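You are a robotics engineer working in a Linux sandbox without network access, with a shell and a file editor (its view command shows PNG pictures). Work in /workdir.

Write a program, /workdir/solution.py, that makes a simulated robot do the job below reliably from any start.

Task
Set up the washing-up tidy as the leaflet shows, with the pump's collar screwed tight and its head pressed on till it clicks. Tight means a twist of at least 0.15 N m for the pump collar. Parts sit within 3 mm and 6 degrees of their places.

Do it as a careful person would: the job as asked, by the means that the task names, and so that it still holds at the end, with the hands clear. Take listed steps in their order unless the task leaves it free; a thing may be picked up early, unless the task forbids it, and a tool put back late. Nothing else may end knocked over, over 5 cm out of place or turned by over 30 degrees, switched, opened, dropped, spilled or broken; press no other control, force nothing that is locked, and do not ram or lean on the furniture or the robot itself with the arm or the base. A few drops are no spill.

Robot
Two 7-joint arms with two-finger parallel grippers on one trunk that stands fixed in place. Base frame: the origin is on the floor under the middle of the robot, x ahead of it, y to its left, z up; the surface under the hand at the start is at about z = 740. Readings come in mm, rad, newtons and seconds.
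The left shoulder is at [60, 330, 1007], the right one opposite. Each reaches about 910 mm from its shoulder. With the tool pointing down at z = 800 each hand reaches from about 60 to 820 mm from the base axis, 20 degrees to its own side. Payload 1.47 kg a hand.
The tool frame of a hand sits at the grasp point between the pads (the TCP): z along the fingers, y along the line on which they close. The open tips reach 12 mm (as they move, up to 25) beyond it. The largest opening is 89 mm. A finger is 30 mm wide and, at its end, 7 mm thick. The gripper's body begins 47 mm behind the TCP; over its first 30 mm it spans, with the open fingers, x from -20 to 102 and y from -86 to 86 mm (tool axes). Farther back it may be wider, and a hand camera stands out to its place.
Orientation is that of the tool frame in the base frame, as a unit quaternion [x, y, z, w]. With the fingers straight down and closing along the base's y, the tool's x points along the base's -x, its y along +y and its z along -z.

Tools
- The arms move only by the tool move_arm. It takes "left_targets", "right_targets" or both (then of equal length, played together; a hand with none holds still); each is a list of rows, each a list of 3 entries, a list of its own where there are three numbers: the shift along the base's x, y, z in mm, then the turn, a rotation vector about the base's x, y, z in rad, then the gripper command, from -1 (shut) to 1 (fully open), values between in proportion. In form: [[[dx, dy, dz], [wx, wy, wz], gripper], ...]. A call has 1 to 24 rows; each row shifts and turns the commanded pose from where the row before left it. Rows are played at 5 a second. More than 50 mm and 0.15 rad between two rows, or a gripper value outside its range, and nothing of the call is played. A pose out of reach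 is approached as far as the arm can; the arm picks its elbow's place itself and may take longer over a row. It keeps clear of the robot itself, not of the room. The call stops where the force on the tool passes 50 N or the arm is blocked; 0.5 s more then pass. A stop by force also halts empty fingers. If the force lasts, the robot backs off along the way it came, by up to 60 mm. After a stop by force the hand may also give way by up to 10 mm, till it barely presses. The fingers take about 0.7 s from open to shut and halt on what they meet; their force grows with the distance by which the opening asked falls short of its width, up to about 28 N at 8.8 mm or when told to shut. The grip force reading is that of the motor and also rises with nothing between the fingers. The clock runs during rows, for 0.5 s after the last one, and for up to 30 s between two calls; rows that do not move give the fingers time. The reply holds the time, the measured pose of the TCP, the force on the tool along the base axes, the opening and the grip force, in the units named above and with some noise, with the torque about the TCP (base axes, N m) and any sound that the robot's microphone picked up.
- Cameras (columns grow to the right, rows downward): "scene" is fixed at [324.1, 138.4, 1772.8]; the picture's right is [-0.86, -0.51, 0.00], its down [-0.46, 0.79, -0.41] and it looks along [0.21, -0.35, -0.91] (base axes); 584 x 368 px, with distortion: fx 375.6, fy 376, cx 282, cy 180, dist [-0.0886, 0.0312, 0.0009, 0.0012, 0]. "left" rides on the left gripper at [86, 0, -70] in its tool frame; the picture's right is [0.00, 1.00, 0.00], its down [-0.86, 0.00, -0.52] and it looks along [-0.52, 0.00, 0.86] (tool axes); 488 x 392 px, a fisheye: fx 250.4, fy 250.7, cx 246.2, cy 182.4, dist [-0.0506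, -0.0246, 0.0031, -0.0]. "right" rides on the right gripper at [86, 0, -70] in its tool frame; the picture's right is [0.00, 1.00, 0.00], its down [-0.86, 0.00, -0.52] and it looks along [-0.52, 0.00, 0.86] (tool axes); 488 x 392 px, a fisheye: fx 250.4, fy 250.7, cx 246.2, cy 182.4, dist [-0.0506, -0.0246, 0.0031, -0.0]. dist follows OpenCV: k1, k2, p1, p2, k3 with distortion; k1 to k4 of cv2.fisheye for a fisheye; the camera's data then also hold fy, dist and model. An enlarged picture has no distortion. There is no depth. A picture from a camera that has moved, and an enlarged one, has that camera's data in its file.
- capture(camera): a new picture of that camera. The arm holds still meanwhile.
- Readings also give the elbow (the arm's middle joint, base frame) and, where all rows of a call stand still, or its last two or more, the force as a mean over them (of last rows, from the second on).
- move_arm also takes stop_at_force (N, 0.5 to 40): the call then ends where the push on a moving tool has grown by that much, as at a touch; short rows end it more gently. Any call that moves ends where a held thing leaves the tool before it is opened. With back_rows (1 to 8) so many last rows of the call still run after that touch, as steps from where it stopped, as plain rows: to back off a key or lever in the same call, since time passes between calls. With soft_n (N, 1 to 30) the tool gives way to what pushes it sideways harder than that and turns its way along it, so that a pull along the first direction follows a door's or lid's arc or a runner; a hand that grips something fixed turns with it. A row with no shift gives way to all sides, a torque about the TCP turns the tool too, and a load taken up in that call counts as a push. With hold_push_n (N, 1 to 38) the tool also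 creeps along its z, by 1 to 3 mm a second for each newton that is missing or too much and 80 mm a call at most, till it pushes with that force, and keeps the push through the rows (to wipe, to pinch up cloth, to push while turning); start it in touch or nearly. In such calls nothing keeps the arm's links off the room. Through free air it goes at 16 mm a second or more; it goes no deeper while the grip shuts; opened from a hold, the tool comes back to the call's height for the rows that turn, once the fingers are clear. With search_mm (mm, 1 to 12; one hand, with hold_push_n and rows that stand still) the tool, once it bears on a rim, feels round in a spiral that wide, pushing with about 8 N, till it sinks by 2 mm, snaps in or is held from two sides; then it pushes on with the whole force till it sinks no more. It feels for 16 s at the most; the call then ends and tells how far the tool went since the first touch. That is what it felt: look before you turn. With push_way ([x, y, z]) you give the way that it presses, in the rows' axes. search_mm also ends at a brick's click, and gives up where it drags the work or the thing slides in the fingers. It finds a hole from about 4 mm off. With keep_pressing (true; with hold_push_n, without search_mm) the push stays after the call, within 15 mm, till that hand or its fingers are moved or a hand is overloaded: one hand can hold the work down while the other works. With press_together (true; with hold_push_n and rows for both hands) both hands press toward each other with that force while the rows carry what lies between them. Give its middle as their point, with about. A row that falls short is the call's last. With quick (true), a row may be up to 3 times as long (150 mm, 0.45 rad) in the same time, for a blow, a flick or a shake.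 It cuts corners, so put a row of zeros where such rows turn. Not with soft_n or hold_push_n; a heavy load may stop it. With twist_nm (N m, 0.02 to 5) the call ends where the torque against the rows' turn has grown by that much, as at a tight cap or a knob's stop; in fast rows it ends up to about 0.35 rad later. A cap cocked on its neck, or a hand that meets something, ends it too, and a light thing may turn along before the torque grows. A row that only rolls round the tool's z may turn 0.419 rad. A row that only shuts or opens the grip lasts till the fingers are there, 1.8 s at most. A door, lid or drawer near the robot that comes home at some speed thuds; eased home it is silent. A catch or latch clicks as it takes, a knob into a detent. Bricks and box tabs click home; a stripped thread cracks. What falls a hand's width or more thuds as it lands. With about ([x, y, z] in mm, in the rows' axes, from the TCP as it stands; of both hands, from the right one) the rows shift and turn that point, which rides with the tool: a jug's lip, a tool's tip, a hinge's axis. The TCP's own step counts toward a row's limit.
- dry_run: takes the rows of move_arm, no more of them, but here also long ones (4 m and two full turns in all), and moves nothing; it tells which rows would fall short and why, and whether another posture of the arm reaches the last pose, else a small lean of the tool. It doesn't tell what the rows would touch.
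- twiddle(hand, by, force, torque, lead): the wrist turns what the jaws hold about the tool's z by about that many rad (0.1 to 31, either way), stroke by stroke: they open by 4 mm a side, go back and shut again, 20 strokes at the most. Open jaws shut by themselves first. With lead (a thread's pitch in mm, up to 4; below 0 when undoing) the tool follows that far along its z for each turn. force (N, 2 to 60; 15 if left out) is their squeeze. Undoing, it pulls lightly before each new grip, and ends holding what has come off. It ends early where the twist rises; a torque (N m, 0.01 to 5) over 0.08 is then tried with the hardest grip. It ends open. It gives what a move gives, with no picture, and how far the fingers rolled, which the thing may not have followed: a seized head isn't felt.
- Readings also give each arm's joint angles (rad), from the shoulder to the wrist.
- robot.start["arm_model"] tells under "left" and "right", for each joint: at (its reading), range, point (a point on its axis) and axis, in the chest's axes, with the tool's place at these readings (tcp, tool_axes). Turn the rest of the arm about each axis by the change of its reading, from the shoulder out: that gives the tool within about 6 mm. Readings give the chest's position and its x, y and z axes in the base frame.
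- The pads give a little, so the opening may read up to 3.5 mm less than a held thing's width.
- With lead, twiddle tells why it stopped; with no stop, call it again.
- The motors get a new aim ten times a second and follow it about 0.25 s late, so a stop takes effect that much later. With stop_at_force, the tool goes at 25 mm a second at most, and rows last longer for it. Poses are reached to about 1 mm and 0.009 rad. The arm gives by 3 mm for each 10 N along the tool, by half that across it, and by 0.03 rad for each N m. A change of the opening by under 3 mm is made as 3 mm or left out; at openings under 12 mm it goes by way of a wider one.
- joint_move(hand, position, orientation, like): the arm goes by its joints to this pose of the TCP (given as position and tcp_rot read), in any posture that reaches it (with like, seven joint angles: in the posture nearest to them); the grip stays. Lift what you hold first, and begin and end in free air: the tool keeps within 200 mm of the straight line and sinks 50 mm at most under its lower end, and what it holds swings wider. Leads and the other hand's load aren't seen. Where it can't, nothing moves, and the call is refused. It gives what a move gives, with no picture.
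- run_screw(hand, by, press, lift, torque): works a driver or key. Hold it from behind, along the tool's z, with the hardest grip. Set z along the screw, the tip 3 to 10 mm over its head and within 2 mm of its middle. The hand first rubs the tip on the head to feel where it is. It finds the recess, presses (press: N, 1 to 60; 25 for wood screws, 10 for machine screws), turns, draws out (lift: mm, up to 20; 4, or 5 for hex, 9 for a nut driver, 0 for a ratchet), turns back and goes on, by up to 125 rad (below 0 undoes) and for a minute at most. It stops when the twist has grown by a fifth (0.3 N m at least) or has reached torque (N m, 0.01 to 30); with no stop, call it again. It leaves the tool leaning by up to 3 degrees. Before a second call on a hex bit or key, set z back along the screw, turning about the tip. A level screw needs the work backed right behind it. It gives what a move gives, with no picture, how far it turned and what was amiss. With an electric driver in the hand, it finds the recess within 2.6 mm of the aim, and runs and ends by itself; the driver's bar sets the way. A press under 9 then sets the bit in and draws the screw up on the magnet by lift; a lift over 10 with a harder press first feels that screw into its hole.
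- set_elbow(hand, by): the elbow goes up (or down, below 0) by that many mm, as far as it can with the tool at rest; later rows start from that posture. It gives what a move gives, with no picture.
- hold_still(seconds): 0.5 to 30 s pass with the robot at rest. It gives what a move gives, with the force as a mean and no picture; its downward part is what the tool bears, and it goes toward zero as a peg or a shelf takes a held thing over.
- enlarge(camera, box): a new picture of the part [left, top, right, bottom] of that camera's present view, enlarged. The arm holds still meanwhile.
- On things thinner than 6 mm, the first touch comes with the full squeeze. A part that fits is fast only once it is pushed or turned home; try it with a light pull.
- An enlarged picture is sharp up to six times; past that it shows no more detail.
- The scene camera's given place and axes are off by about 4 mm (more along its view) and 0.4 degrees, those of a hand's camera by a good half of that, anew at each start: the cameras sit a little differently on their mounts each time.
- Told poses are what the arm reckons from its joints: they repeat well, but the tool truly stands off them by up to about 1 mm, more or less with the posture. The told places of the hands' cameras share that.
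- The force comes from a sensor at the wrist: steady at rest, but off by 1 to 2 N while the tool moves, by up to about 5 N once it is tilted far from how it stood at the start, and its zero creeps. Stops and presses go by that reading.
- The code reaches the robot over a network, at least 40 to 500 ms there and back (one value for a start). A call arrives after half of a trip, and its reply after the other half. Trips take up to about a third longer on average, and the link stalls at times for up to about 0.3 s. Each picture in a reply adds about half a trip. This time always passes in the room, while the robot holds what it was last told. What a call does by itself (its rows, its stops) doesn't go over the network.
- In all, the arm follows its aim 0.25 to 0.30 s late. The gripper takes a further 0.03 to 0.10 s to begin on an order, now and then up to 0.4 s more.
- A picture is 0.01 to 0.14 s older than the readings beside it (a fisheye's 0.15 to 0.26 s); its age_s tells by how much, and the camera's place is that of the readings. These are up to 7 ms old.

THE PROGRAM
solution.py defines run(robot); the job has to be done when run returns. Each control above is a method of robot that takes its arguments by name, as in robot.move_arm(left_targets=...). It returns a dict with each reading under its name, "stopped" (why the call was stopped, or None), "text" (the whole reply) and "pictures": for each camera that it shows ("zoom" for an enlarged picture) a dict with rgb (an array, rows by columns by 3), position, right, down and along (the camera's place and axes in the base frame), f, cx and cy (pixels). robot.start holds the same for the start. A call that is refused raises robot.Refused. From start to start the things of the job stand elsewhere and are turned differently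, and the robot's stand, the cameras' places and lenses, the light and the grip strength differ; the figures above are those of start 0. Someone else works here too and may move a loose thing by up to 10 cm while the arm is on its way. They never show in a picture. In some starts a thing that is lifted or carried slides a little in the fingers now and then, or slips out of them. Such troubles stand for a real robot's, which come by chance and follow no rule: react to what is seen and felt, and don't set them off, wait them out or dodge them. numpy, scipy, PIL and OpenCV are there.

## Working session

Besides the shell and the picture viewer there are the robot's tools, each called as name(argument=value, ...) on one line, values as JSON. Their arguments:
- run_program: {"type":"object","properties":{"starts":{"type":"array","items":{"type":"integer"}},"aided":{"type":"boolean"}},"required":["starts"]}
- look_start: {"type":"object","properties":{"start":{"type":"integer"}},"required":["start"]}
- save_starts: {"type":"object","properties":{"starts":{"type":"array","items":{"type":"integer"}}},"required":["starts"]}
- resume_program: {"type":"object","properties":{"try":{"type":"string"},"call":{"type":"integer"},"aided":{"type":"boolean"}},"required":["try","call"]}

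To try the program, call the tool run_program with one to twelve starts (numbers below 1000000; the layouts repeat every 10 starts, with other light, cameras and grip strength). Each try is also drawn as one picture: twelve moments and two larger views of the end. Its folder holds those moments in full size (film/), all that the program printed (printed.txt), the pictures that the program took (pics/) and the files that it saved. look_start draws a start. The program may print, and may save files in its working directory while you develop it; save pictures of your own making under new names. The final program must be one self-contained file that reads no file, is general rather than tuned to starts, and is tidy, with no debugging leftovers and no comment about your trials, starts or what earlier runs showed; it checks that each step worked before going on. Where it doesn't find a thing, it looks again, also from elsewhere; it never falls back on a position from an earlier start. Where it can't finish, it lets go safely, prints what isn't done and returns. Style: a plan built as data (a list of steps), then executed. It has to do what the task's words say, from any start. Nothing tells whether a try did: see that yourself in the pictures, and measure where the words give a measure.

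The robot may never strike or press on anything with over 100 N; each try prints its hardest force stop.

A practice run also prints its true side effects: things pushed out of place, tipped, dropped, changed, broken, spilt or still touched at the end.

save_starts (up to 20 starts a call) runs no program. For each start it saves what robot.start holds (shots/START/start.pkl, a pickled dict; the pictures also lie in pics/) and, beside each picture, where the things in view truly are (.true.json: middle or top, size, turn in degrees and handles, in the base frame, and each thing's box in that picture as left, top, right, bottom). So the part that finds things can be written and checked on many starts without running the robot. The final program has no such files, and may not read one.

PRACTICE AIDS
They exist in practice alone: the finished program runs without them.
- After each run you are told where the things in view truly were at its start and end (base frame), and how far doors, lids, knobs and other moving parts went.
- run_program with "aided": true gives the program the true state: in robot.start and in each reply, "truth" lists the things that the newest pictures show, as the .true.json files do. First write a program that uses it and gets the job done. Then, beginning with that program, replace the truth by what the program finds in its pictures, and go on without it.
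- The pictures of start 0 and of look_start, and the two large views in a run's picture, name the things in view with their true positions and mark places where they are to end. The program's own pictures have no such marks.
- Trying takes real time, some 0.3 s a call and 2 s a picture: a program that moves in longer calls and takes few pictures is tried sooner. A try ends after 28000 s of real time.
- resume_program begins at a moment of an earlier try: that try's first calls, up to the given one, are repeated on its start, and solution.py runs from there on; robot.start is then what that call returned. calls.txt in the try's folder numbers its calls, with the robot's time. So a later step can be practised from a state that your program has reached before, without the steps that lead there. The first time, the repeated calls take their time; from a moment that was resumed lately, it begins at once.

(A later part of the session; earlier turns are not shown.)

```bash
cd /workdir && ls && ls runs | tail -20 && wc -l src/*.py solution.py && tail -40 solution.py
```

```text
dev
old
pics
runs
shots
solution.py
src
start0
024_start39
025_start39
026_start31
027_start39
028_start31
029_start40
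029_start41
029_start42
029_start43
029_start44
029_start45
029_start46
029_start47
029_start48
029_start49
030_start46
031_start46
032_start44
033_start40
034_start43
   196 src/a_geometry.py
   150 src/b_body.py
   261 src/c_things.py
   269 src/d_vision.py
   231 src/e_search.py
   284 src/f_room.py
   169 src/g_rig.py
   228 src/h_sight.py
   356 src/j_job.py
  2233 solution.py
  4377 total
        if 'search_mm' in arguments: log(reply['text'].split('\n')[-3:])
class Counted:
    def __init__(s, robot): s.r, s.n, s.start, s.Refused = robot, 0, {**RESUME['start'], 'pictures': RESUME['lens']} if RESUME else robot.start, robot.Refused
    def __getattr__(s, name):
        f = getattr(s.r, name)
        def g(**k):
            r = f(**k); s.n += 1
            return r
        return g
RESUME = None
def skip_step(rig, k, step):
    if RESUME and k < RESUME['step']: return True
    st = {'poses': {n: t.pose for n, t in vars(rig.things).items()}, 'lasts': {n: t.last for n, t in vars(rig.things).items()}, 'riders': {n: [r.name for r in t.riders] for n, t in vars(rig.things).items()},
          'mounts': [a.mount for a in rig.arms], 'whites': [a.white for a in rig.arms], 'orders': [a.order for a in rig.arms], 'joints': [a.joints for a in rig.arms], 'call': rig.robot.n, 'step': k,
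          'start': {n: v for n, v in rig.robot.start.items() if n != 'pictures'}, 'lens': {a.hand: {**a.lens, 'rgb': np.zeros(a.lens['rgb'].shape[:2] + (0,))} for a in rig.arms}}
    pickle.dump(st, open('state%d.pkl' % k, 'wb')); log('STEP', k, step.title, 'call', rig.robot.n, 't', LAST.get('t'), 'cpu %.0f' % time.process_time())
def restore(robot, st):
    robot.start = {**st['start'], 'pictures': st['lens']}; robot.n = st['call']
    rig = Rig(robot); by = {t.name: t for t in vars(rig.things).values()}
    for n, p in st['poses'].items():
        t = getattr(rig.things, n); t.pose, t.last, t.riders = p, st['lasts'][n], {by[r] for r in st['riders'][n]}
    for a, m, o, w, j in zip(rig.arms, st['mounts'], st['orders'], st['whites'], st['joints']): a.mount, a.order, a.white, a.joints = m, o, w, j; a.tool = a.tools(j[None])[0]
    rig.floor = TABLE; LAST['rig'] = rig
    return rig
def maybe_resumed(rig):
    log('start')
    if not RESUME: return rig
    rig = restore(rig.robot, RESUME); rig.call('hold_still', seconds=0.5)
    return rig
def meddle(at, seat, attempt): return at
def verdict(rig): log('END call', rig.robot.n, 't', LAST.get('t'), 'cpu %.0f' % time.process_time())

SHIFTS = {'pump collar': (40, 60), 'pump head': (-30, 50), 'cloth rail': (30, 40)}
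_put_in = put_in
def put_in(rig, seat, move):
    if seat.part.name in SHIFTS:
        s = np.append(SHIFTS.pop(seat.part.name), 0); log('   SHIFT tray belief', s)
        rig.things.tray.move_to(shifted(rig.things.tray.pose, s)); move.end = shifted(move.end, s)
    _put_in(rig, seat, move)
RESUME = pickle.loads(b'\x80\x04\x95\xfa\x1b\x00\x00\x00\x00\x00\x00}\x94(\x8c\x05poses\x94}\x94(\x8c\x04tray\x94\x8c\x16numpy._core.multiarray\x94\x8c\x0c_reconstruct\x94\x93\x94\x8c\x05numpy\x94\x8c\x07ndarray\x94\x93\x94K\x00\x85\x94C\x01b\x94\x87\x94R\x94(K\x01K\x04K\x04\x86\x94h\x07\x8c\x05dtype\x94\x93\x94\x8c\x02f8\x94\x89\x88\x87\x94R\x94(K\x03\x8c\x01<\x94NNNJ\xff\xff\xff\xffJ\xff\xff\xff\xffK\x00t\x94b\x89C\x80-\xe7i\x14VxS?km\xb2\x82\xfe\xff\xef?\x17\xb3\xbc\xe5:\xd6\x17\xbf\xba\xbe\xa0V\x88\x86\x81@\x07\xa1&\x01\xfe\xff\xef\xbf\x8c7\x1f[\x11xS?a:\xe0u\x1d\xf6F\xbf\x14z\x82\xb4whD\xc0\xe3\x12\x12Z4\xf5F\xbf\x93\xad\xf6Q\x1b\x0e\x18?\xd0a\xf9y\xff\xff\xef?5]f-pt\x87@\x00\x00\x00\x00\x00\x00\x00\x00\x00\x00\x00\x00\x00\x00\x00\x00\x00\x00\x00\x00\x00\x00\x00\x00\x00\x00\x00\x00\x00\x00\xf0?\x94t\x94b\x8c\x05board\x94h\x06h\tK\x00\x85\x94h\x0b\x87\x94R\x94(K\x01K\x04K\x04\x86\x94h\x13\x89C\x80\xd3@\x01<\xa8\x81d?\x95\x18!\x05\xe1\xff\xef?\xdba\xbbn#\xc3s\xbfAI\xb0n\xe8R\x82@\xeaTR\xea\xe6\xff\xef\xbf\xd8.8v\x08Wd?[W\xf5A\xaeBq\xbfNAy7AQC\xc0jw9\xd6\r6q\xbfF\x87Z\x8d#\xces?\x8b\xc9Z\xf8\xd4\xff\xef?K\xbeo\xb3,\x1c\x87@\x00\x00\x00\x00\x00\x00\x00\x00\x00\x00\x00\x00\x00\x00\x00\x00\x00\x00\x00\x00\x00\x00\x00\x00\x00\x00\x00\x00\x00\x00\xf0?\x94t\x94b\x8c\x07leaflet\x94h\x06h\tK\x00\x85\x94h\x0b\x87\x94R\x94(K\x01K\x04K\x04\x86\x94h\x13\x89C\x80Jp\xa9\x8e`\xf7\x81\xbf\x16\xba_\\\xab\xff\xef?\xe4\xc7\xd8$\xa8\xc2_?4z\xb7\xd3\x11U\x88@\xde~\xff<\xaf\xff\xef\xbf{\xe9V\x83\x1e\xf7\x81\xbf\x88\xb8y0\xed.1\xbf~\xe7|f&\xcbs\xc0_{\x89\xdbt\x110\xbf\x97\xac\xbb\xc0\xfd\xcb_\xbf\xc1\xc1\xd2\xfc\xfb\xff\xef?\xcfCfR:0\x87@\x00\x00\x00\x00\x00\x00\x00\x00\x00\x00\x00\x00\x00\x00\x00\x00\x00\x00\x00\x00\x00\x00\x00\x00\x00\x00\x00\x00\x00\x00\xf0?\x94t\x94b\x8c\x06cradle\x94h\x06h\tK\x00\x85\x94h\x0b\x87\x94R\x94(K\x01K\x04K\x04\x86\x94h\x13\x89C\x80\x97\xdf\x8diz\xd6z\xbf\xcc\xaa\xd8.\xb5\xff\xef\xbf7\xa9\xb2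)\xda\xd5u?\xb5\x08\x9eqh\x1f\x81@\x9a\xb3N\xf4\xc5\xff\xef?\x8b\x86\xbb3\xa2\xc2z\xbf\x064\xa1\x10v)m?\xcc\x01\xa0\x15o\xd6D\xc0a\xdd{\xa0\'\xe0l\xbf\xb1\x15\xde\xb2\'\xeeu?\x1b)\xae\xe9\xd4\xff\xef?\xcf\xc3\xec\xd1\xd5\xbe\x87@\x00\x00\x00\x00\x00\x00\x00\x00\x00\x00\x00\x00\x00\x00\x00\x00\x00\x00\x00\x00\x00\x00\x00\x00\x00\x00\x00\x00\x00\x00\xf0?\x94t\x94b\x8c\x04dish\x94h\x06h\tK\x00\x85\x94h\x0b\x87\x94R\x94(K\x01K\x04K\x04\x86\x94h\x13\x89C\x80\xb4\xc4\xd4\xf1U\xc1\xeb\xbf\x19[\'\xcb6\xda\xdf?V\xe6\xb1tLT`\xbf\x01QsLZ$\x81@6\xab\xf1\xfc;\xda\xdf\xbf\xdb E;Y\xc1\xeb\xbf^\xcb\xfa\t{W#?G=\xbb\xda\x18\x8a^\xc0\xb3\xf1-\xac\x8a\x1f[\xbf\x93\xb8\x88b\xdcYR?\xc4\r\x92\xcf\xfb\xff\xef?jl\xd9s:\xc4\x87@\x00\x00\x00\x00\x00\x00\x00\x00\x00\x00\x00\x00\x00\x00\x00\x00\x00\x00\x00\x00\x00\x00\x00\x00\x00\x00\x00\x00\x00\x00\xf0?\x94t\x94b\x8c\x05brush\x94h\x06h\tK\x00\x85\x94h\x0b\x87\x94R\x94(K\x01K\x04K\x04\x86\x94h\x13\x89C\x80\xea6*4\x9b\xa0\xd0?\x14\x7f\x91\x03\x9c\xe6\xee?\x9e5\xf4\x1b\x1f\x07s\xbf\xcbZ\xf2D+!\x81@\xe2\xf6\x99s\xb1\xe6\xee\xbf\xca%}1q\xa0\xd0?za\x8dFE\xbde\xbfx\x81\xf9\xe6\xaah^\xc0\x87\xcb)\xb2I6V\xbf\xa9\xe4fy\xc92u?;\xab\x9f\xfc\xe1\xff\xef?\x18L\xdd\xd9a\xf1\x87@\x00\x00\x00\x00\x00\x00\x00\x00\x00\x00\x00\x00\x00\x00\x00\x00\x00\x00\x00\x00\x00\x00\x00\x00\x00\x00\x00\x00\x00\x00\xf0?\x94t\x94b\x8c\x05flask\x94h\x06h\tK\x00\x85\x94h\x0b\x87\x94R\x94(K\x01K\x04K\x04\x86\x94h\x13\x89C\x80y\xf0\n\x1b\xcf\x9dj?\x00\xbe\xbd\xa0\xf4\xff\xef?\x8dW-\x0b\xab\x9bA\xbfGD\xca\x00\x83\x86\x81@[bV\xc7\xf3\xff\xef\xbf\xf3}\x0b\x82\x9f\x9cj?\xa6L\tj\xa53Q\xbf<\x17jn\x0c\xaaF@*\x85C\xf8L,Q\xbf\xb9!\xdc\xe7A\xb8A?\x12\xbc\x96\x8a\xfe\xff\xef?*h\x08\xac\xa3\xbc\x87@\x00\x00\x00\x00\x00\x00\x00\x00\x00\x00\x00\x00\x00\x00\x00\x00\x00\x00\x00\x00\x00\x00\x00\x00\x00\x00\x00\x00\x00\x00\xf0?\x94t\x94b\x8c\x06barrel\x94h\x06h\tK\x00\x85\x94h\x0b\x87\x94R\x94(K\x01K\x04K\x04\x86\x94h\x13\x89C\x80\x17H\xe4\xd7Y\xa7\x80\xbf\\O\xb1[\xa5\xff\xef\xbf#`\xaa\x15Svr\xbf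 w\x02/\xeb\x8e\x81@\x9f\\*\x8a\xb6\xff\xef?}\x0f\x0c\x00\x9d\xa2\x80\xbf\xd0S\xdc\xb1/\x8b`\xbf\xa9fgk\xef\xb3F@\xe7 T\xfc8>`?\x82\x15\x1a\xed`\x87r\xbf~>\x89k\xe6\xff\xef?;\x81~"\x074\x88@\x00\x00\x00\x00\x00\x00\x00\x00\x00\x00\x00\x00\x00\x00\x00\x00\x00\x00\x00\x00\x00\x00\x00\x00\x00\x00\x00\x00\x00\x00\xf0?\x94t\x94b\x8c\x06collar\x94h\x06h\tK\x00\x85\x94h\x0b\x87\x94R\x94(K\x01K\x04K\x04\x86\x94h\x13\x89C\x80=\x08c\xf3\nQ\xda\xbfN\xfb\xe4ib+\xed?*/=\xbc|\xbeS\xbfrIN[\xfa%\x86@\xd6\xadDYb+\xed\xbf\x89\x85zY\x0fQ\xda\xbf\xde\x7fk\xd9JWJ\xbf\xc8\xd7\xe3\xf0\x16\xff]@\xc5\xe3\xa5\x90\xcd\x1fT\xbf\x15dn\xfc\xf9)I?Fm\xb5\xcc\xfd\xff\xef?#(\xf86\xe1y\x87@\x00\x00\x00\x00\x00\x00\x00\x00\x00\x00\x00\x00\x00\x00\x00\x00\x00\x00\x00\x00\x00\x00\x00\x00\x00\x00\x00\x00\x00\x00\xf0?\x94t\x94b\x8c\x04head\x94h\x06h\tK\x00\x85\x94h\x0b\x87\x94R\x94(K\x01K\x04K\x04\x86\x94h\x13\x89C\x80o#\x11+{\xba\xef\xbfQ\x1b\xe6\xf7\xa0\xa3\xc0?\xc5a\xda\x06UiW?0\xb4\xfc`\xaaQ\x89@\xd0\x1a/\xfd\x9e\xa3\xc0\xbf\x9dC\x8eR}\xba\xef\xbfrv\xf0\xbe\xbd\xda0?\xdbv@\x98[\x9f9@\xf1\xb7\x99*\xb3\xc2W?C\xa6\xff\x05\x03\'\x12?a$&\xca\xfd\xff\xef?D\xadA\xb7\xe0$\x87@\x00\x00\x00\x00\x00\x00\x00\x00\x00\x00\x00\x00\x00\x00\x00\x00\x00\x00\x00\x00\x00\x00\x00\x00\x00\x00\x00\x00\x00\x00\xf0?\x94t\x94b\x8c\x04rail\x94h\x06h\tK\x00\x85\x94h\x0b\x87\x94R\x94(K\x01K\x04K\x04\x86\x94h\x13\x89C\x80z\x1f\n\xfd\x8f\xeba?nF\x05\xab\xfa\xff\xef?\x08\x8cA\xaaG\xf0A\xbf\x92i\xd7\xd0\x0f\xf8\x85@P\xdb^b\xfa\xff\xef\xbf\xec\xddd\x84\xb1\xeaa?%\xc9\xfby.\xc9H\xbf\xc4\x83\x96J\xdcuH\xc0\xc9t\x18"\x1f\xbfH\xbf\x12H\xfe\xd9%\xfeA?\xb4\x85\xf7\x15\xff\xff\xef?\n\xea\x18\xddo\x95\x87@\x00\x00\x00\x00\x00\x00\x00\x00\x00\x00\x00\x00\x00\x00\x00\x00\x00\x00\x00\x00\x00\x00\x00\x00\x00\x00\x00\x00\x00\x00\xf0?\x94t\x94bu\x8c\x05lasts\x94}\x94(h\x03Nh\x18Nh\x1fNh&Nh-Nh4Nh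;NhBNhINhPNhWNu\x8c\x06riders\x94}\x94(h\x03]\x94(\x8c\nbrush dish\x94h;\x8c\rsponge cradle\x94eh\x18]\x94h\x1f]\x94h&]\x94h-]\x94\x8c\npalm brush\x94ah4]\x94h;]\x94\x8c\x0bpump barrel\x94ahB]\x94hI]\x94hP]\x94hW]\x94u\x8c\x06mounts\x94]\x94(h\x06h\tK\x00\x85\x94h\x0b\x87\x94R\x94(K\x01K\x04K\x04\x86\x94h\x13\x89C\x80\xa9Y\xb3\x15\xfc\xff\xef?\xd4\x8c?\x8d\xdb\xffX?\xb2G\xadz\xc5lS?\x16h\xe8\xa2)\x17\xe1\xbf\x01\xbb\x02\xaa\x13\xf0X\xbf\xf8w3\x0c\xf3\xff\xef?\x0b\xa2\xfa\x1d\x8d\xf3i\xbfT1Bs\xc4\xbe\x00@is\x95\xc6\x03\x81S\xbfB\r-\x1d\xc1\xefi?\xa0$\xc5\x00\xf4\xff\xef?Y\t&>\x82\t\xef?\x00\x00\x00\x00\x00\x00\x00\x00\x00\x00\x00\x00\x00\x00\x00\x00\x00\x00\x00\x00\x00\x00\x00\x00\x00\x00\x00\x00\x00\x00\xf0?\x94t\x94bh\x06h\tK\x00\x85\x94h\x0b\x87\x94R\x94(K\x01K\x04K\x04\x86\x94h\x13\x89C\x80\xb4\xa7\xde\xad\xf5\xff\xef?4\xeey\x81\x13\x99A?!g\x95\nJRi\xbf\xaa\xf3*r\xd8q\xfd?Rs\x18\xd7\xa5}A\xbf\xe2\xc2\xba\x86\xfe\xff\xef?\xe2>\x94\x04\xdfWQ?UZ\xda8\xf9(\xd6\xbf\xb5\x07\xb3\x14zSi?$\xa2\x9a\xda\xedPQ\xbf\x8c\x9c\x80\xce\xf4\xff\xef?\xc9h\x03=#_\xfd?\x00\x00\x00\x00\x00\x00\x00\x00\x00\x00\x00\x00\x00\x00\x00\x00\x00\x00\x00\x00\x00\x00\x00\x00\x00\x00\x00\x00\x00\x00\xf0?\x94t\x94be\x8c\x06whites\x94]\x94(h\x06h\tK\x00\x85\x94h\x0b\x87\x94R\x94(K\x01K\x03\x85\x94h\x10\x8c\x02f4\x94\x89\x88\x87\x94R\x94(K\x03h\x14NNNJ\xff\xff\xff\xffJ\xff\xff\xff\xffK\x00t\x94b\x89C\x0c8\x8e\xe7B\xed\x81\xd1BLZ\xb8B\x94t\x94bh\x06h\tK\x00\x85\x94h\x0b\x87\x94R\x94(K\x01K\x03\x85\x94h\x87\x89C\x0c\\\x18\xd9B\x86\xbe\xd3B8\xb6\xc1B\x94t\x94be\x8c\x06orders\x94]\x94(G\xbf\xda.\x8b\xa2\xe8\xba.G?\xca.\x8b\xa2\xe8\xba0e\x8c\x06joints\x94]\x94(h\x06h\tK\x00\x85\x94h\x0b\x87\x94R\x94(K\x01K\x07\x85\x94h\x13\x89C8\x7fj\xbct\x93\x18\xe0?\x08\xac\x1cZd;\xd7?\xfa~j\xbct\x93\x98?1\x08\xac\x1cZd\xf9?\x9c\xc4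 \xb0rh\x91\xbf\xa0\x1a/\xdd$\x06\xf3?\xe5\xd0"\xdb\xf9~\xf0\xbf\x94t\x94bh\x06h\tK\x00\x85\x94h\x0b\x87\x94R\x94(K\x01K\x07\x85\x94h\x13\x89C8\x10X9\xb4\xc8v\xea?\x9a\x99\x99\x99\x99\x99\xe5\xbf\x9c\xc4 \xb0rh\xb1?\xe5\xd0"\xdb\xf9~\x04@\xaa\xf1\xd2Mb\x10\xe4\xbf\xb0rh\x91\xed|\xdf?\xf2\xd2Mb\x10X\xd9\xbf\x94t\x94be\x8c\x04call\x94K\xfd\x8c\x04step\x94K\x06\x8c\x05start\x94}\x94(\x8c\x07stopped\x94N\x8c\x04text\x94X\xb7\x02\x00\x00t: 0.0\nleft_position: [424.5, 184.3, 1040.2]\nleft_tcp_rot: [0.0, 1.0, 0.0, 0.0]\nleft_wrist_force: [0.0, 0.0, 0.0]\nleft_torque: [0.0, 0.0, 0.0]\nleft_opening: 89.0\nleft_grasp_force: 0.1\nleft_joint angles: [0.682, -0.304, -0.262, 2.129, -0.08, 1.307, -2.688]\nleft_elbow: [38.1, 364.9, 1302.0]\nright_position: [440.6, -221.4, 1007.8]\nright_tcp_rot: [-0.001, 1.0, 0.001, 0.0]\nright_wrist_force: [0.0, 0.0, 0.0]\nright_torque: [0.0, 0.0, 0.0]\nright_opening: 89.0\nright_grasp_force: 0.1\nright_joint angles: [1.667, -0.754, -1.068, 2.159, -0.649, 1.44, -2.302]\nright_elbow: [124.0, -507.1, 1238.1]\nchest position: [0.1, -0.0, 1007.1]\nchest axes: [[1.0, 0.0004, 0.0], [-0.0004, 1.0, 0.0], [0.0, 0.0, 1.0]]\x94\x8c\x01t\x94G\x00\x00\x00\x00\x00\x00\x00\x00\x8c\rleft_position\x94]\x94(G@z\x88\x00\x00\x00\x00\x00G@g\t\x99\x99\x99\x99\x9aG@\x90@\xcc\xcc\xcc\xcc\xcde\x8c\x0cleft_tcp_rot\x94]\x94(G\x00\x00\x00\x00\x00\x00\x00\x00G?\xf0\x00\x00\x00\x00\x00\x00G\x00\x00\x00\x00\x00\x00\x00\x00G\x00\x00\x00\x00\x00\x00\x00\x00e\x8c\x10left_wrist_force\x94]\x94(G\x00\x00\x00\x00\x00\x00\x00\x00G\x00\x00\x00\x00\x00\x00\x00\x00G\x00\x00\x00\x00\x00\x00\x00\x00e\x8c\x0bleft_torque\x94]\x94(G\x00\x00\x00\x00\x00\x00\x00\x00G\x00\x00\x00\x00\x00\x00\x00\x00G\x00\x00\x00\x00\x00\x00\x00\x00e\x8c\x0cleft_opening\x94G@V@\x00\x00\x00\x00\x00\x8c\x10left_grasp_force\x94G?\xb9\x99\x99\x99\x99\x99\x9a\x8c\x11left_joint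 angles\x94]\x94(G?\xe5\xd2\xf1\xa9\xfb\xe7mG\xbf\xd3t\xbcj~\xf9\xdbG\xbf\xd0\xc4\x9b\xa5\xe3S\xf8G@\x01\x081&\xe9x\xd5G\xbf\xb4z\xe1G\xae\x14{G?\xf4\xe9x\xd4\xfd\xf3\xb6G\xc0\x05\x81\x06$\xdd/\x1be\x8c\nleft_elbow\x94]\x94(G@C\x0c\xcc\xcc\xcc\xcc\xcdG@v\xcefffffG@\x94X\x00\x00\x00\x00\x00e\x8c\x0eright_position\x94]\x94(G@{\x89\x99\x99\x99\x99\x9aG\xc0k\xac\xcc\xcc\xcc\xcc\xcdG@\x8f~fffffe\x8c\rright_tcp_rot\x94]\x94(G\xbfPbM\xd2\xf1\xa9\xfcG?\xf0\x00\x00\x00\x00\x00\x00G?PbM\xd2\xf1\xa9\xfcG\x00\x00\x00\x00\x00\x00\x00\x00e\x8c\x11right_wrist_force\x94]\x94(G\x00\x00\x00\x00\x00\x00\x00\x00G\x00\x00\x00\x00\x00\x00\x00\x00G\x00\x00\x00\x00\x00\x00\x00\x00e\x8c\x0cright_torque\x94]\x94(G\x00\x00\x00\x00\x00\x00\x00\x00G\x00\x00\x00\x00\x00\x00\x00\x00G\x00\x00\x00\x00\x00\x00\x00\x00e\x8c\rright_opening\x94G@V@\x00\x00\x00\x00\x00\x8c\x11right_grasp_force\x94G?\xb9\x99\x99\x99\x99\x99\x9a\x8c\x12right_joint angles\x94]\x94(G?\xfa\xac\x081&\xe9yG\xbf\xe8 \xc4\x9b\xa5\xe3TG\xbf\xf1\x16\x87+\x02\x0cJG@\x01E\xa1\xca\xc0\x83\x12G\xbf\xe4\xc4\x9b\xa5\xe3S\xf8G?\xf7\n=p\xa3\xd7\nG\xc0\x02j~\xf9\xdb"\xd1e\x8c\x0bright_elbow\x94]\x94(G@_\x00\x00\x00\x00\x00\x00G\xc0\x7f\xb1\x99\x99\x99\x99\x9aG@\x93Xfffffe\x8c\x0echest position\x94]\x94(G?\xb9\x99\x99\x99\x99\x99\x9aG\x80\x00\x00\x00\x00\x00\x00\x00G@\x8fx\xcc\xcc\xcc\xcc\xcde\x8c\nchest axes\x94]\x94(]\x94(G?\xf0\x00\x00\x00\x00\x00\x00G?:6\xe2\xeb\x1cC-G\x00\x00\x00\x00\x00\x00\x00\x00e]\x94(G\xbf:6\xe2\xeb\x1cC-G?\xf0\x00\x00\x00\x00\x00\x00G\x00\x00\x00\x00\x00\x00\x00\x00e]\x94(G\x00\x00\x00\x00\x00\x00\x00\x00G\x00\x00\x00\x00\x00\x00\x00\x00G?\xf0\x00\x00\x00\x00\x00\x00ee\x8c\tarm_model\x94}\x94(\x8c\x04left\x94}\x94(\x8c\x02at\x94]\x94(G?\xe5\xd6bw\xc4\\\xbcG\xbf\xd3{ 1\xce\xaf%G\xbf\xd0\xc7\x10\xcb)^\x9eG@\x01\t\x85\xf0oiDG\xbf\xb4\xaf\xf6\xd30\x94\x1dG?\xf4\xea~\xf9\xdb"\xd1G\xc0\x05\x82\x11\x87\xe7\xc0ne\x8c\x05range\x94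]\x94(]\x94(G\xc0\x08oD\x91)\x88\x90G@\x08oD\x91)\x88\x90e]\x94(G\xc0\x002V\xff\xc1\x15\xdfG@\x00y\xd5\xe4\xa3\x83\'e]\x94(G\xc0\x08oD\x91)\x88\x90G@\x08oD\x91)\x88\x90e]\x94(G\xbf\xaa\xce\xee\x0f<\xb3\xe5G@\tE\xbc\x01\xa3n/e]\x94(G\xc0\x08oD\x91)\x88\x90G@\x08oD\x91)\x88\x90e]\x94(G\xbf\xfa\x87i\xec,\xe4eG@\x08\xda\x80If{_e]\x94(G\xc0\x08oD\x91)\x88\x90G@\x08oD\x91)\x88\x90ee\x8c\x05point\x94]\x94(]\x94(G@N\x00\x00\x00\x00\x00\x00G@t\xa0\x00\x00\x00\x00\x00G\x00\x00\x00\x00\x00\x00\x00\x00e]\x94(G@N\x00\x00\x00\x00\x00\x00G@t\xa0\x00\x00\x00\x00\x00G\x00\x00\x00\x00\x00\x00\x00\x00e]\x94(G\xc0 ffffffG@x\x16fffffG@qx\x00\x00\x00\x00\x00e]\x94(G@C\x00\x00\x00\x00\x00\x00G@v\xd6fffffG@rk33333e]\x94(G@vC33333G@k333333G@q\x81\x99\x99\x99\x99\x9ae]\x94(G@vC33333G@k333333G@q\x81\x99\x99\x99\x99\x9ae]\x94(G@z\x88\x00\x00\x00\x00\x00G@g\x0c\xcc\xcc\xcc\xcc\xcdG@f\xe333333ee\x8c\x04axis\x94]\x94(]\x94(G\x00\x00\x00\x00\x00\x00\x00\x00G\x00\x00\x00\x00\x00\x00\x00\x00G\xbf\xf0\x00\x00\x00\x00\x00\x00e]\x94(G?\xe4-\xe0\r\x1bqvG?\xe8\xd5\xcf\xaa\xcd\x9e\x84G\x00\x00\x00\x00\x00\x00\x00\x00e]\x94(G?\xcd\xc5\xd68\x86YKG\xbf\xc81&\xe9x\xd4\xfeG\xbf\xee\x87+\x02\x0cI\xbae]\x94(G?\xda\xb1\xc42\xcaW\xa8G?\xec\xf9\xdb"\xd0\xe5`G\xbf\xb3\xe4%\xae\xe61\xf9e]\x94(G\xbf\xeb\xc9\x1d\x14\xe3\xbc\xd3G?\xdb\x06\xf6\x94Fs\x82G?\xd0\xaad\xc2\xf87\xb5e]\x94(G?\xdb\xfe\\\x91\xd1N<G?\xec\xc6?\x14\x12\x05\xbcG?*6\xe2\xeb\x1cC-e]\x94(G\xbf*6\xe2\xeb\x1cC-G\xbf\x1a6\xe2\xeb\x1cC-G?\xf0\x00\x00\x00\x00\x00\x00ee\x8c\x06slides\x94]\x94(\x89\x89\x89\x89\x89\x89\x89e\x8c\x03tcp\x94]\x94(G@z\x89\x99\x99\x99\x99\x9aG@g\x0c\xcc\xcc\xcc\xcc\xcdG@@\xb333333e\x8c\ttool_axes\x94]\x94(]\x94(G\xbf\xf0\x00\x00\x00\x00\x00\x00G\xbf:6\xe2\xeb\x1cC-G\xbf*6\xe2\xeb\x1cC-e]\x94(G\xbf:6\xe2\xeb\x1cC-G?\xf0\x00\x00\x00\x00\x00\x00G?\x1a6\xe2\xeb\x1cC-e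]\x94(G?*6\xe2\xeb\x1cC-G?\x1a6\xe2\xeb\x1cC-G\xbf\xf0\x00\x00\x00\x00\x00\x00eeu\x8c\x05right\x94}\x94(h\xd0]\x94(G?\xfa\xae\xbc@\x8d\x8e\xc9G\xbf\xe8 \x9a\xaa:\xd1\x8dG\xbf\xf1\x14;\xf7\'\x13jG@\x01E\xf0oiDgG\xbf\xe4\xbf\x9cb\xa1\xb5\xc8G?\xf7\x069\xd5\xe4\xa3\x83G\xc0\x02i?)\n\xbbEeh\xd2]\x94(]\x94(G\xc0\x08oD\x91)\x88\x90G@\x08oD\x91)\x88\x90e]\x94(G\xc0\x002V\xff\xc1\x15\xdfG@\x00y\xd5\xe4\xa3\x83\'e]\x94(G\xc0\x08oD\x91)\x88\x90G@\x08oD\x91)\x88\x90e]\x94(G\xbf\xaa\xce\xee\x0f<\xb3\xe5G@\tE\xbc\x01\xa3n/e]\x94(G\xc0\x08oD\x91)\x88\x90G@\x08oD\x91)\x88\x90e]\x94(G\xbf\xfa\x87i\xec,\xe4eG@\x08\xda\x80If{_e]\x94(G\xc0\x08oD\x91)\x88\x90G@\x08oD\x91)\x88\x90eeh\xdb]\x94(]\x94(G@N\x00\x00\x00\x00\x00\x00G\xc0t\xa0\x00\x00\x00\x00\x00G\x00\x00\x00\x00\x00\x00\x00\x00e]\x94(G@N\x00\x00\x00\x00\x00\x00G\xc0t\xa0\x00\x00\x00\x00\x00G\x00\x00\x00\x00\x00\x00\x00\x00e]\x94(G@S\xd9\x99\x99\x99\x99\x9aG\xc0\x80\x8c\xcc\xcc\xcc\xcc\xcdG@j\xb333333e]\x94(G@^\xd9\x99\x99\x99\x99\x9aG\xc0\x7f\xac\xcc\xcc\xcc\xcc\xcdG@l\xdc\xcc\xcc\xcc\xcc\xcde]\x94(G@x\\\xcc\xcc\xcc\xcc\xcdG\xc0qk33333G@n\xf6fffffe]\x94(G@x\\\xcc\xcc\xcc\xcc\xcdG\xc0qk33333G@n\xf6fffffe]\x94(G@{\x88\x00\x00\x00\x00\x00G\xc0k\xb9\x99\x99\x99\x99\x9aG@b\xd9\x99\x99\x99\x99\x9aeeh\xe4]\x94(]\x94(G\x00\x00\x00\x00\x00\x00\x00\x00G\x00\x00\x00\x00\x00\x00\x00\x00G?\xf0\x00\x00\x00\x00\x00\x00e]\x94(G\xbf\xef\xd9\x7fb\xb6\xae}G\xbf\xb8\xc1T\xc9\x85\xf0oG\x00\x00\x00\x00\x00\x00\x00\x00e]\x94(G?\xb0\xf2{\xb2\xfe\xc5mG\xbf\xe5\xcd5\xa8Xy>G?\xe7S\xf7\xce\xd9\x16\x87e]\x94(G\xbf\xe1W>\xab6z\x10G?\xe2\xd8D\xd0\x13\xa9*G?\xe3/\xecV\xd5\xcf\xabe]\x94(G?\xe5 [\xc0\x1a6\xe3G?\xe7\xab\x9fU\x9b=\x08G\xbf\xc0\xa0\x90-\xe0\r\x1be]\x94(G\xbf\xe7\xdf;dZ\x1c\xacG?\xe5O\xdf;dZ\x1dG?PbM\xd2\xf1\xa9\xfce]\x94(G?3\xa9*0U2aG?]}\xbfH\x7f\xcb\x92G\xbf\xf0\x00\x00\x00\x00\x00\x00eeh\xed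]\x94(\x89\x89\x89\x89\x89\x89\x89eh\xef]\x94(G@{\x88\x00\x00\x00\x00\x00G\xc0k\xb0\x00\x00\x00\x00\x00G?\xf0\x00\x00\x00\x00\x00\x00eh\xf1]\x94(]\x94(G\xbf\xf0\x00\x00\x00\x00\x00\x00G\xbf]}\xbfH\x7f\xcb\x92G\xbf3\xa9*0U2ae]\x94(G\xbf]}\xbfH\x7f\xcb\x92G?\xf0\x00\x00\x00\x00\x00\x00G?]}\xbfH\x7f\xcb\x92e]\x94(G?3\xa9*0U2aG?]}\xbfH\x7f\xcb\x92G\xbf\xf0\x00\x00\x00\x00\x00\x00eeuuu\x8c\x04lens\x94}\x94(\x8c\x04left\x94}\x94(\x8c\x08position\x94h\x06h\tK\x00\x85\x94h\x0b\x87\x94R\x94(K\x01K\x03\x85\x94h\x13\x89C\x18\x00\x00\x00\x00\x00(u@\xcd\xcc\xcc\xcc\xcc\x0cg@\x9a\x99\x99\x99\x99Y\x91@\x94t\x94b\x8c\x05right\x94h\x06h\tK\x00\x85\x94h\x0b\x87\x94R\x94(K\x01K\x03\x85\x94h\x13\x89C\x18\x92\xcb\x7fH\xbf}M\xbf\x00\x00\x00\x00\x00\x00\xf0?-C\x1c\xeb\xe26:?\x94t\x94b\x8c\x04down\x94h\x06h\tK\x00\x85\x94h\x0b\x87\x94R\x94(K\x01K\x03\x85\x94h\x13\x89C\x181\x08\xac\x1cZd\xeb?\xfc\xa9\xf1\xd2Mb@?C\xadi\xdeq\x8a\xe0?\x94t\x94b\x8c\x05along\x94h\x06h\tK\x00\x85\x94h\x0b\x87\x94R\x94(K\x01K\x03\x85\x94h\x13\x89C\x18C\xadi\xdeq\x8a\xe0?-C\x1c\xeb\xe26J?1\x08\xac\x1cZd\xeb\xbf\x94t\x94b\x8c\x01f\x94G@oL\xcc\xcc\xcc\xcc\xcd\x8c\x02cx\x94G@n\xc6fffff\x8c\x02cy\x94G@f\xcc\xcc\xcc\xcc\xcc\xcd\x8c\x02fy\x94G@oVfffff\x8c\x04dist\x94h\x06h\tK\x00\x85\x94h\x0b\x87\x94R\x94(K\x01K\x04\x85\x94h\x13\x89C c\xeeZB>\xe8\xa9\xbf\x8d(\xed\r\xbe0\x99\xbf\x13a\xc3\xd3+ei?\x00\x00\x00\x00\x00\x00\x00\x80\x94t\x94b\x8c\x05model\x94\x8c\x07fisheye\x94\x8c\x05age_s\x94G?\xca=p\xa3\xd7\n=\x8c\x03rgb\x94h\x06h\tK\x00\x85\x94h\x0b\x87\x94R\x94(K\x01M\x88\x01M\xe8\x01K\x00\x87\x94h\x13\x89C\x00\x94t\x94bu\x8c\x05right\x94}\x94(\x8c\x08position\x94h\x06h\tK\x00\x85\x94h\x0b\x87\x94R\x94(K\x01K\x03\x85\x94h\x13\x89C\x18\x00\x00\x00\x00\x00(v@fffff\xa6k\xc033333\xd9\x90@\x94t\x94b\x8c\x05right\x94h\x06h\tK\x00\x85\x94h\x0b\x87\x94R\x94(K\x01K\x03\x85\x94h\x13\x89C\x18a2U0*\xa9c\xbf\x00\x00\x00\x00\x00\x00\xf0?/n\xa3\x01\xbc\x05b?\x94t\x94b\x8c\x04down\x94h\x06h\tK\x00\x85\x94h\x0b\x87\x94R\x94(K\x01K\x03\x85\x94h\x13\x89C\x18\x13a\xc3\xd3+e\xeb?\x92\xcb\x7fH\xbf}M?aTR\'\xa0\x89\xe0?\x94t\x94b\x8c\x05along\x94h\x06h\tK\x00\x85\x94h\x0b\x87\x94R\x94(K\x01K\x03\x85\x94h\x13\x89C\x18aTR\'\xa0\x89\xe0?\x13a\xc3\xd3+ei?\x13a\xc3\xd3+e\xeb\xbf\x94t\x94bj7\x01\x00\x00G@oL\xcc\xcc\xcc\xcc\xcd\x8c\x02cx\x94G@n\xc6fffff\x8c\x02cy\x94G@f\xcc\xcc\xcc\xcc\xcc\xcd\x8c\x02fy\x94G@oVfffff\x8c\x04dist\x94h\x06h\tK\x00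\x85\x94h\x0b\x87\x94R\x94(K\x01K\x04\x85\x94h\x13\x89C c\xeeZB>\xe8\xa9\xbf\x8d(\xed\r\xbe0\x99\xbf\x13a\xc3\xd3+ei?\x00\x00\x00\x00\x00\x00\x00\x80\x94t\x94b\x8c\x05model\x94\x8c\x07fisheye\x94\x8c\x05age_s\x94G?\xcb\xc6\xa7\xef\x9d\xb2-jE\x01\x00\x00h\x06h\tK\x00\x85\x94h\x0b\x87\x94R\x94(K\x01M\x88\x01M\xe8\x01K\x00\x87\x94h\x13\x89jJ\x01\x00\x00t\x94buuu.')
```

resume_program(try="029_start43", call=253)

```text
start 43: the program ran to its end; ended at 1036 s after 357 calls; force stops 0; side effects: none; picture: runs/035_start43/film.png
truly, at the start (base frame, mm): sponge cradle middle [427.0, -84.0, 766.0], turned -132.0 degrees; brush dish middle [643.0, -241.0, 763.0], turned 75.0 degrees; palm brush middle [716.0, -176.0, 786.0], turned -117.0 degrees; square flask middle [541.0, 160.0, 810.0], turned -84.0 degrees; pump barrel middle [651.0, 145.0, 823.0], turned -90.0 degrees; cloth rail middle [704.0, -50.0, 823.0], turned -90.0 degrees; pump collar middle [709.0, 119.0, 759.0], turned 129.0 degrees; pump head middle [793.0, 23.0, 751.0], turned -173.0 degrees; tidy tray middle [561.0, -40.0, 762.0], turned -90.0 degrees; tidy parts board middle [586.0, -40.0, 767.0], turned -90.0 degrees
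truly, at the end (base frame, mm): sponge cradle middle [548.0, -40.0, 780.0], turned 90.0 degrees; brush dish middle [548.0, -121.0, 772.0], turned 81.0 degrees; palm brush middle [548.0, -121.0, 800.0], turned -158.0 degrees; square flask middle [561.0, 43.0, 819.0], turned 90.0 degrees; pump barrel middle [562.0, 43.0, 843.0], turned 90.0 degrees; cloth rail middle [598.0, -75.0, 828.0], turned -90.0 degrees; pump collar middle [561.0, 43.0, 876.0], turned -127.0 degrees; pump head middle [562.0, 25.0, 914.0], turned -89.0 degrees
screw the collar on tight: the pump barrel is not seen where it should be
press the pump head on till it clicks: the pump barrel is not seen where it should be
stand the cloth rail in its holes: the tray is not seen where it should be
The washing-up tidy is set up.
```

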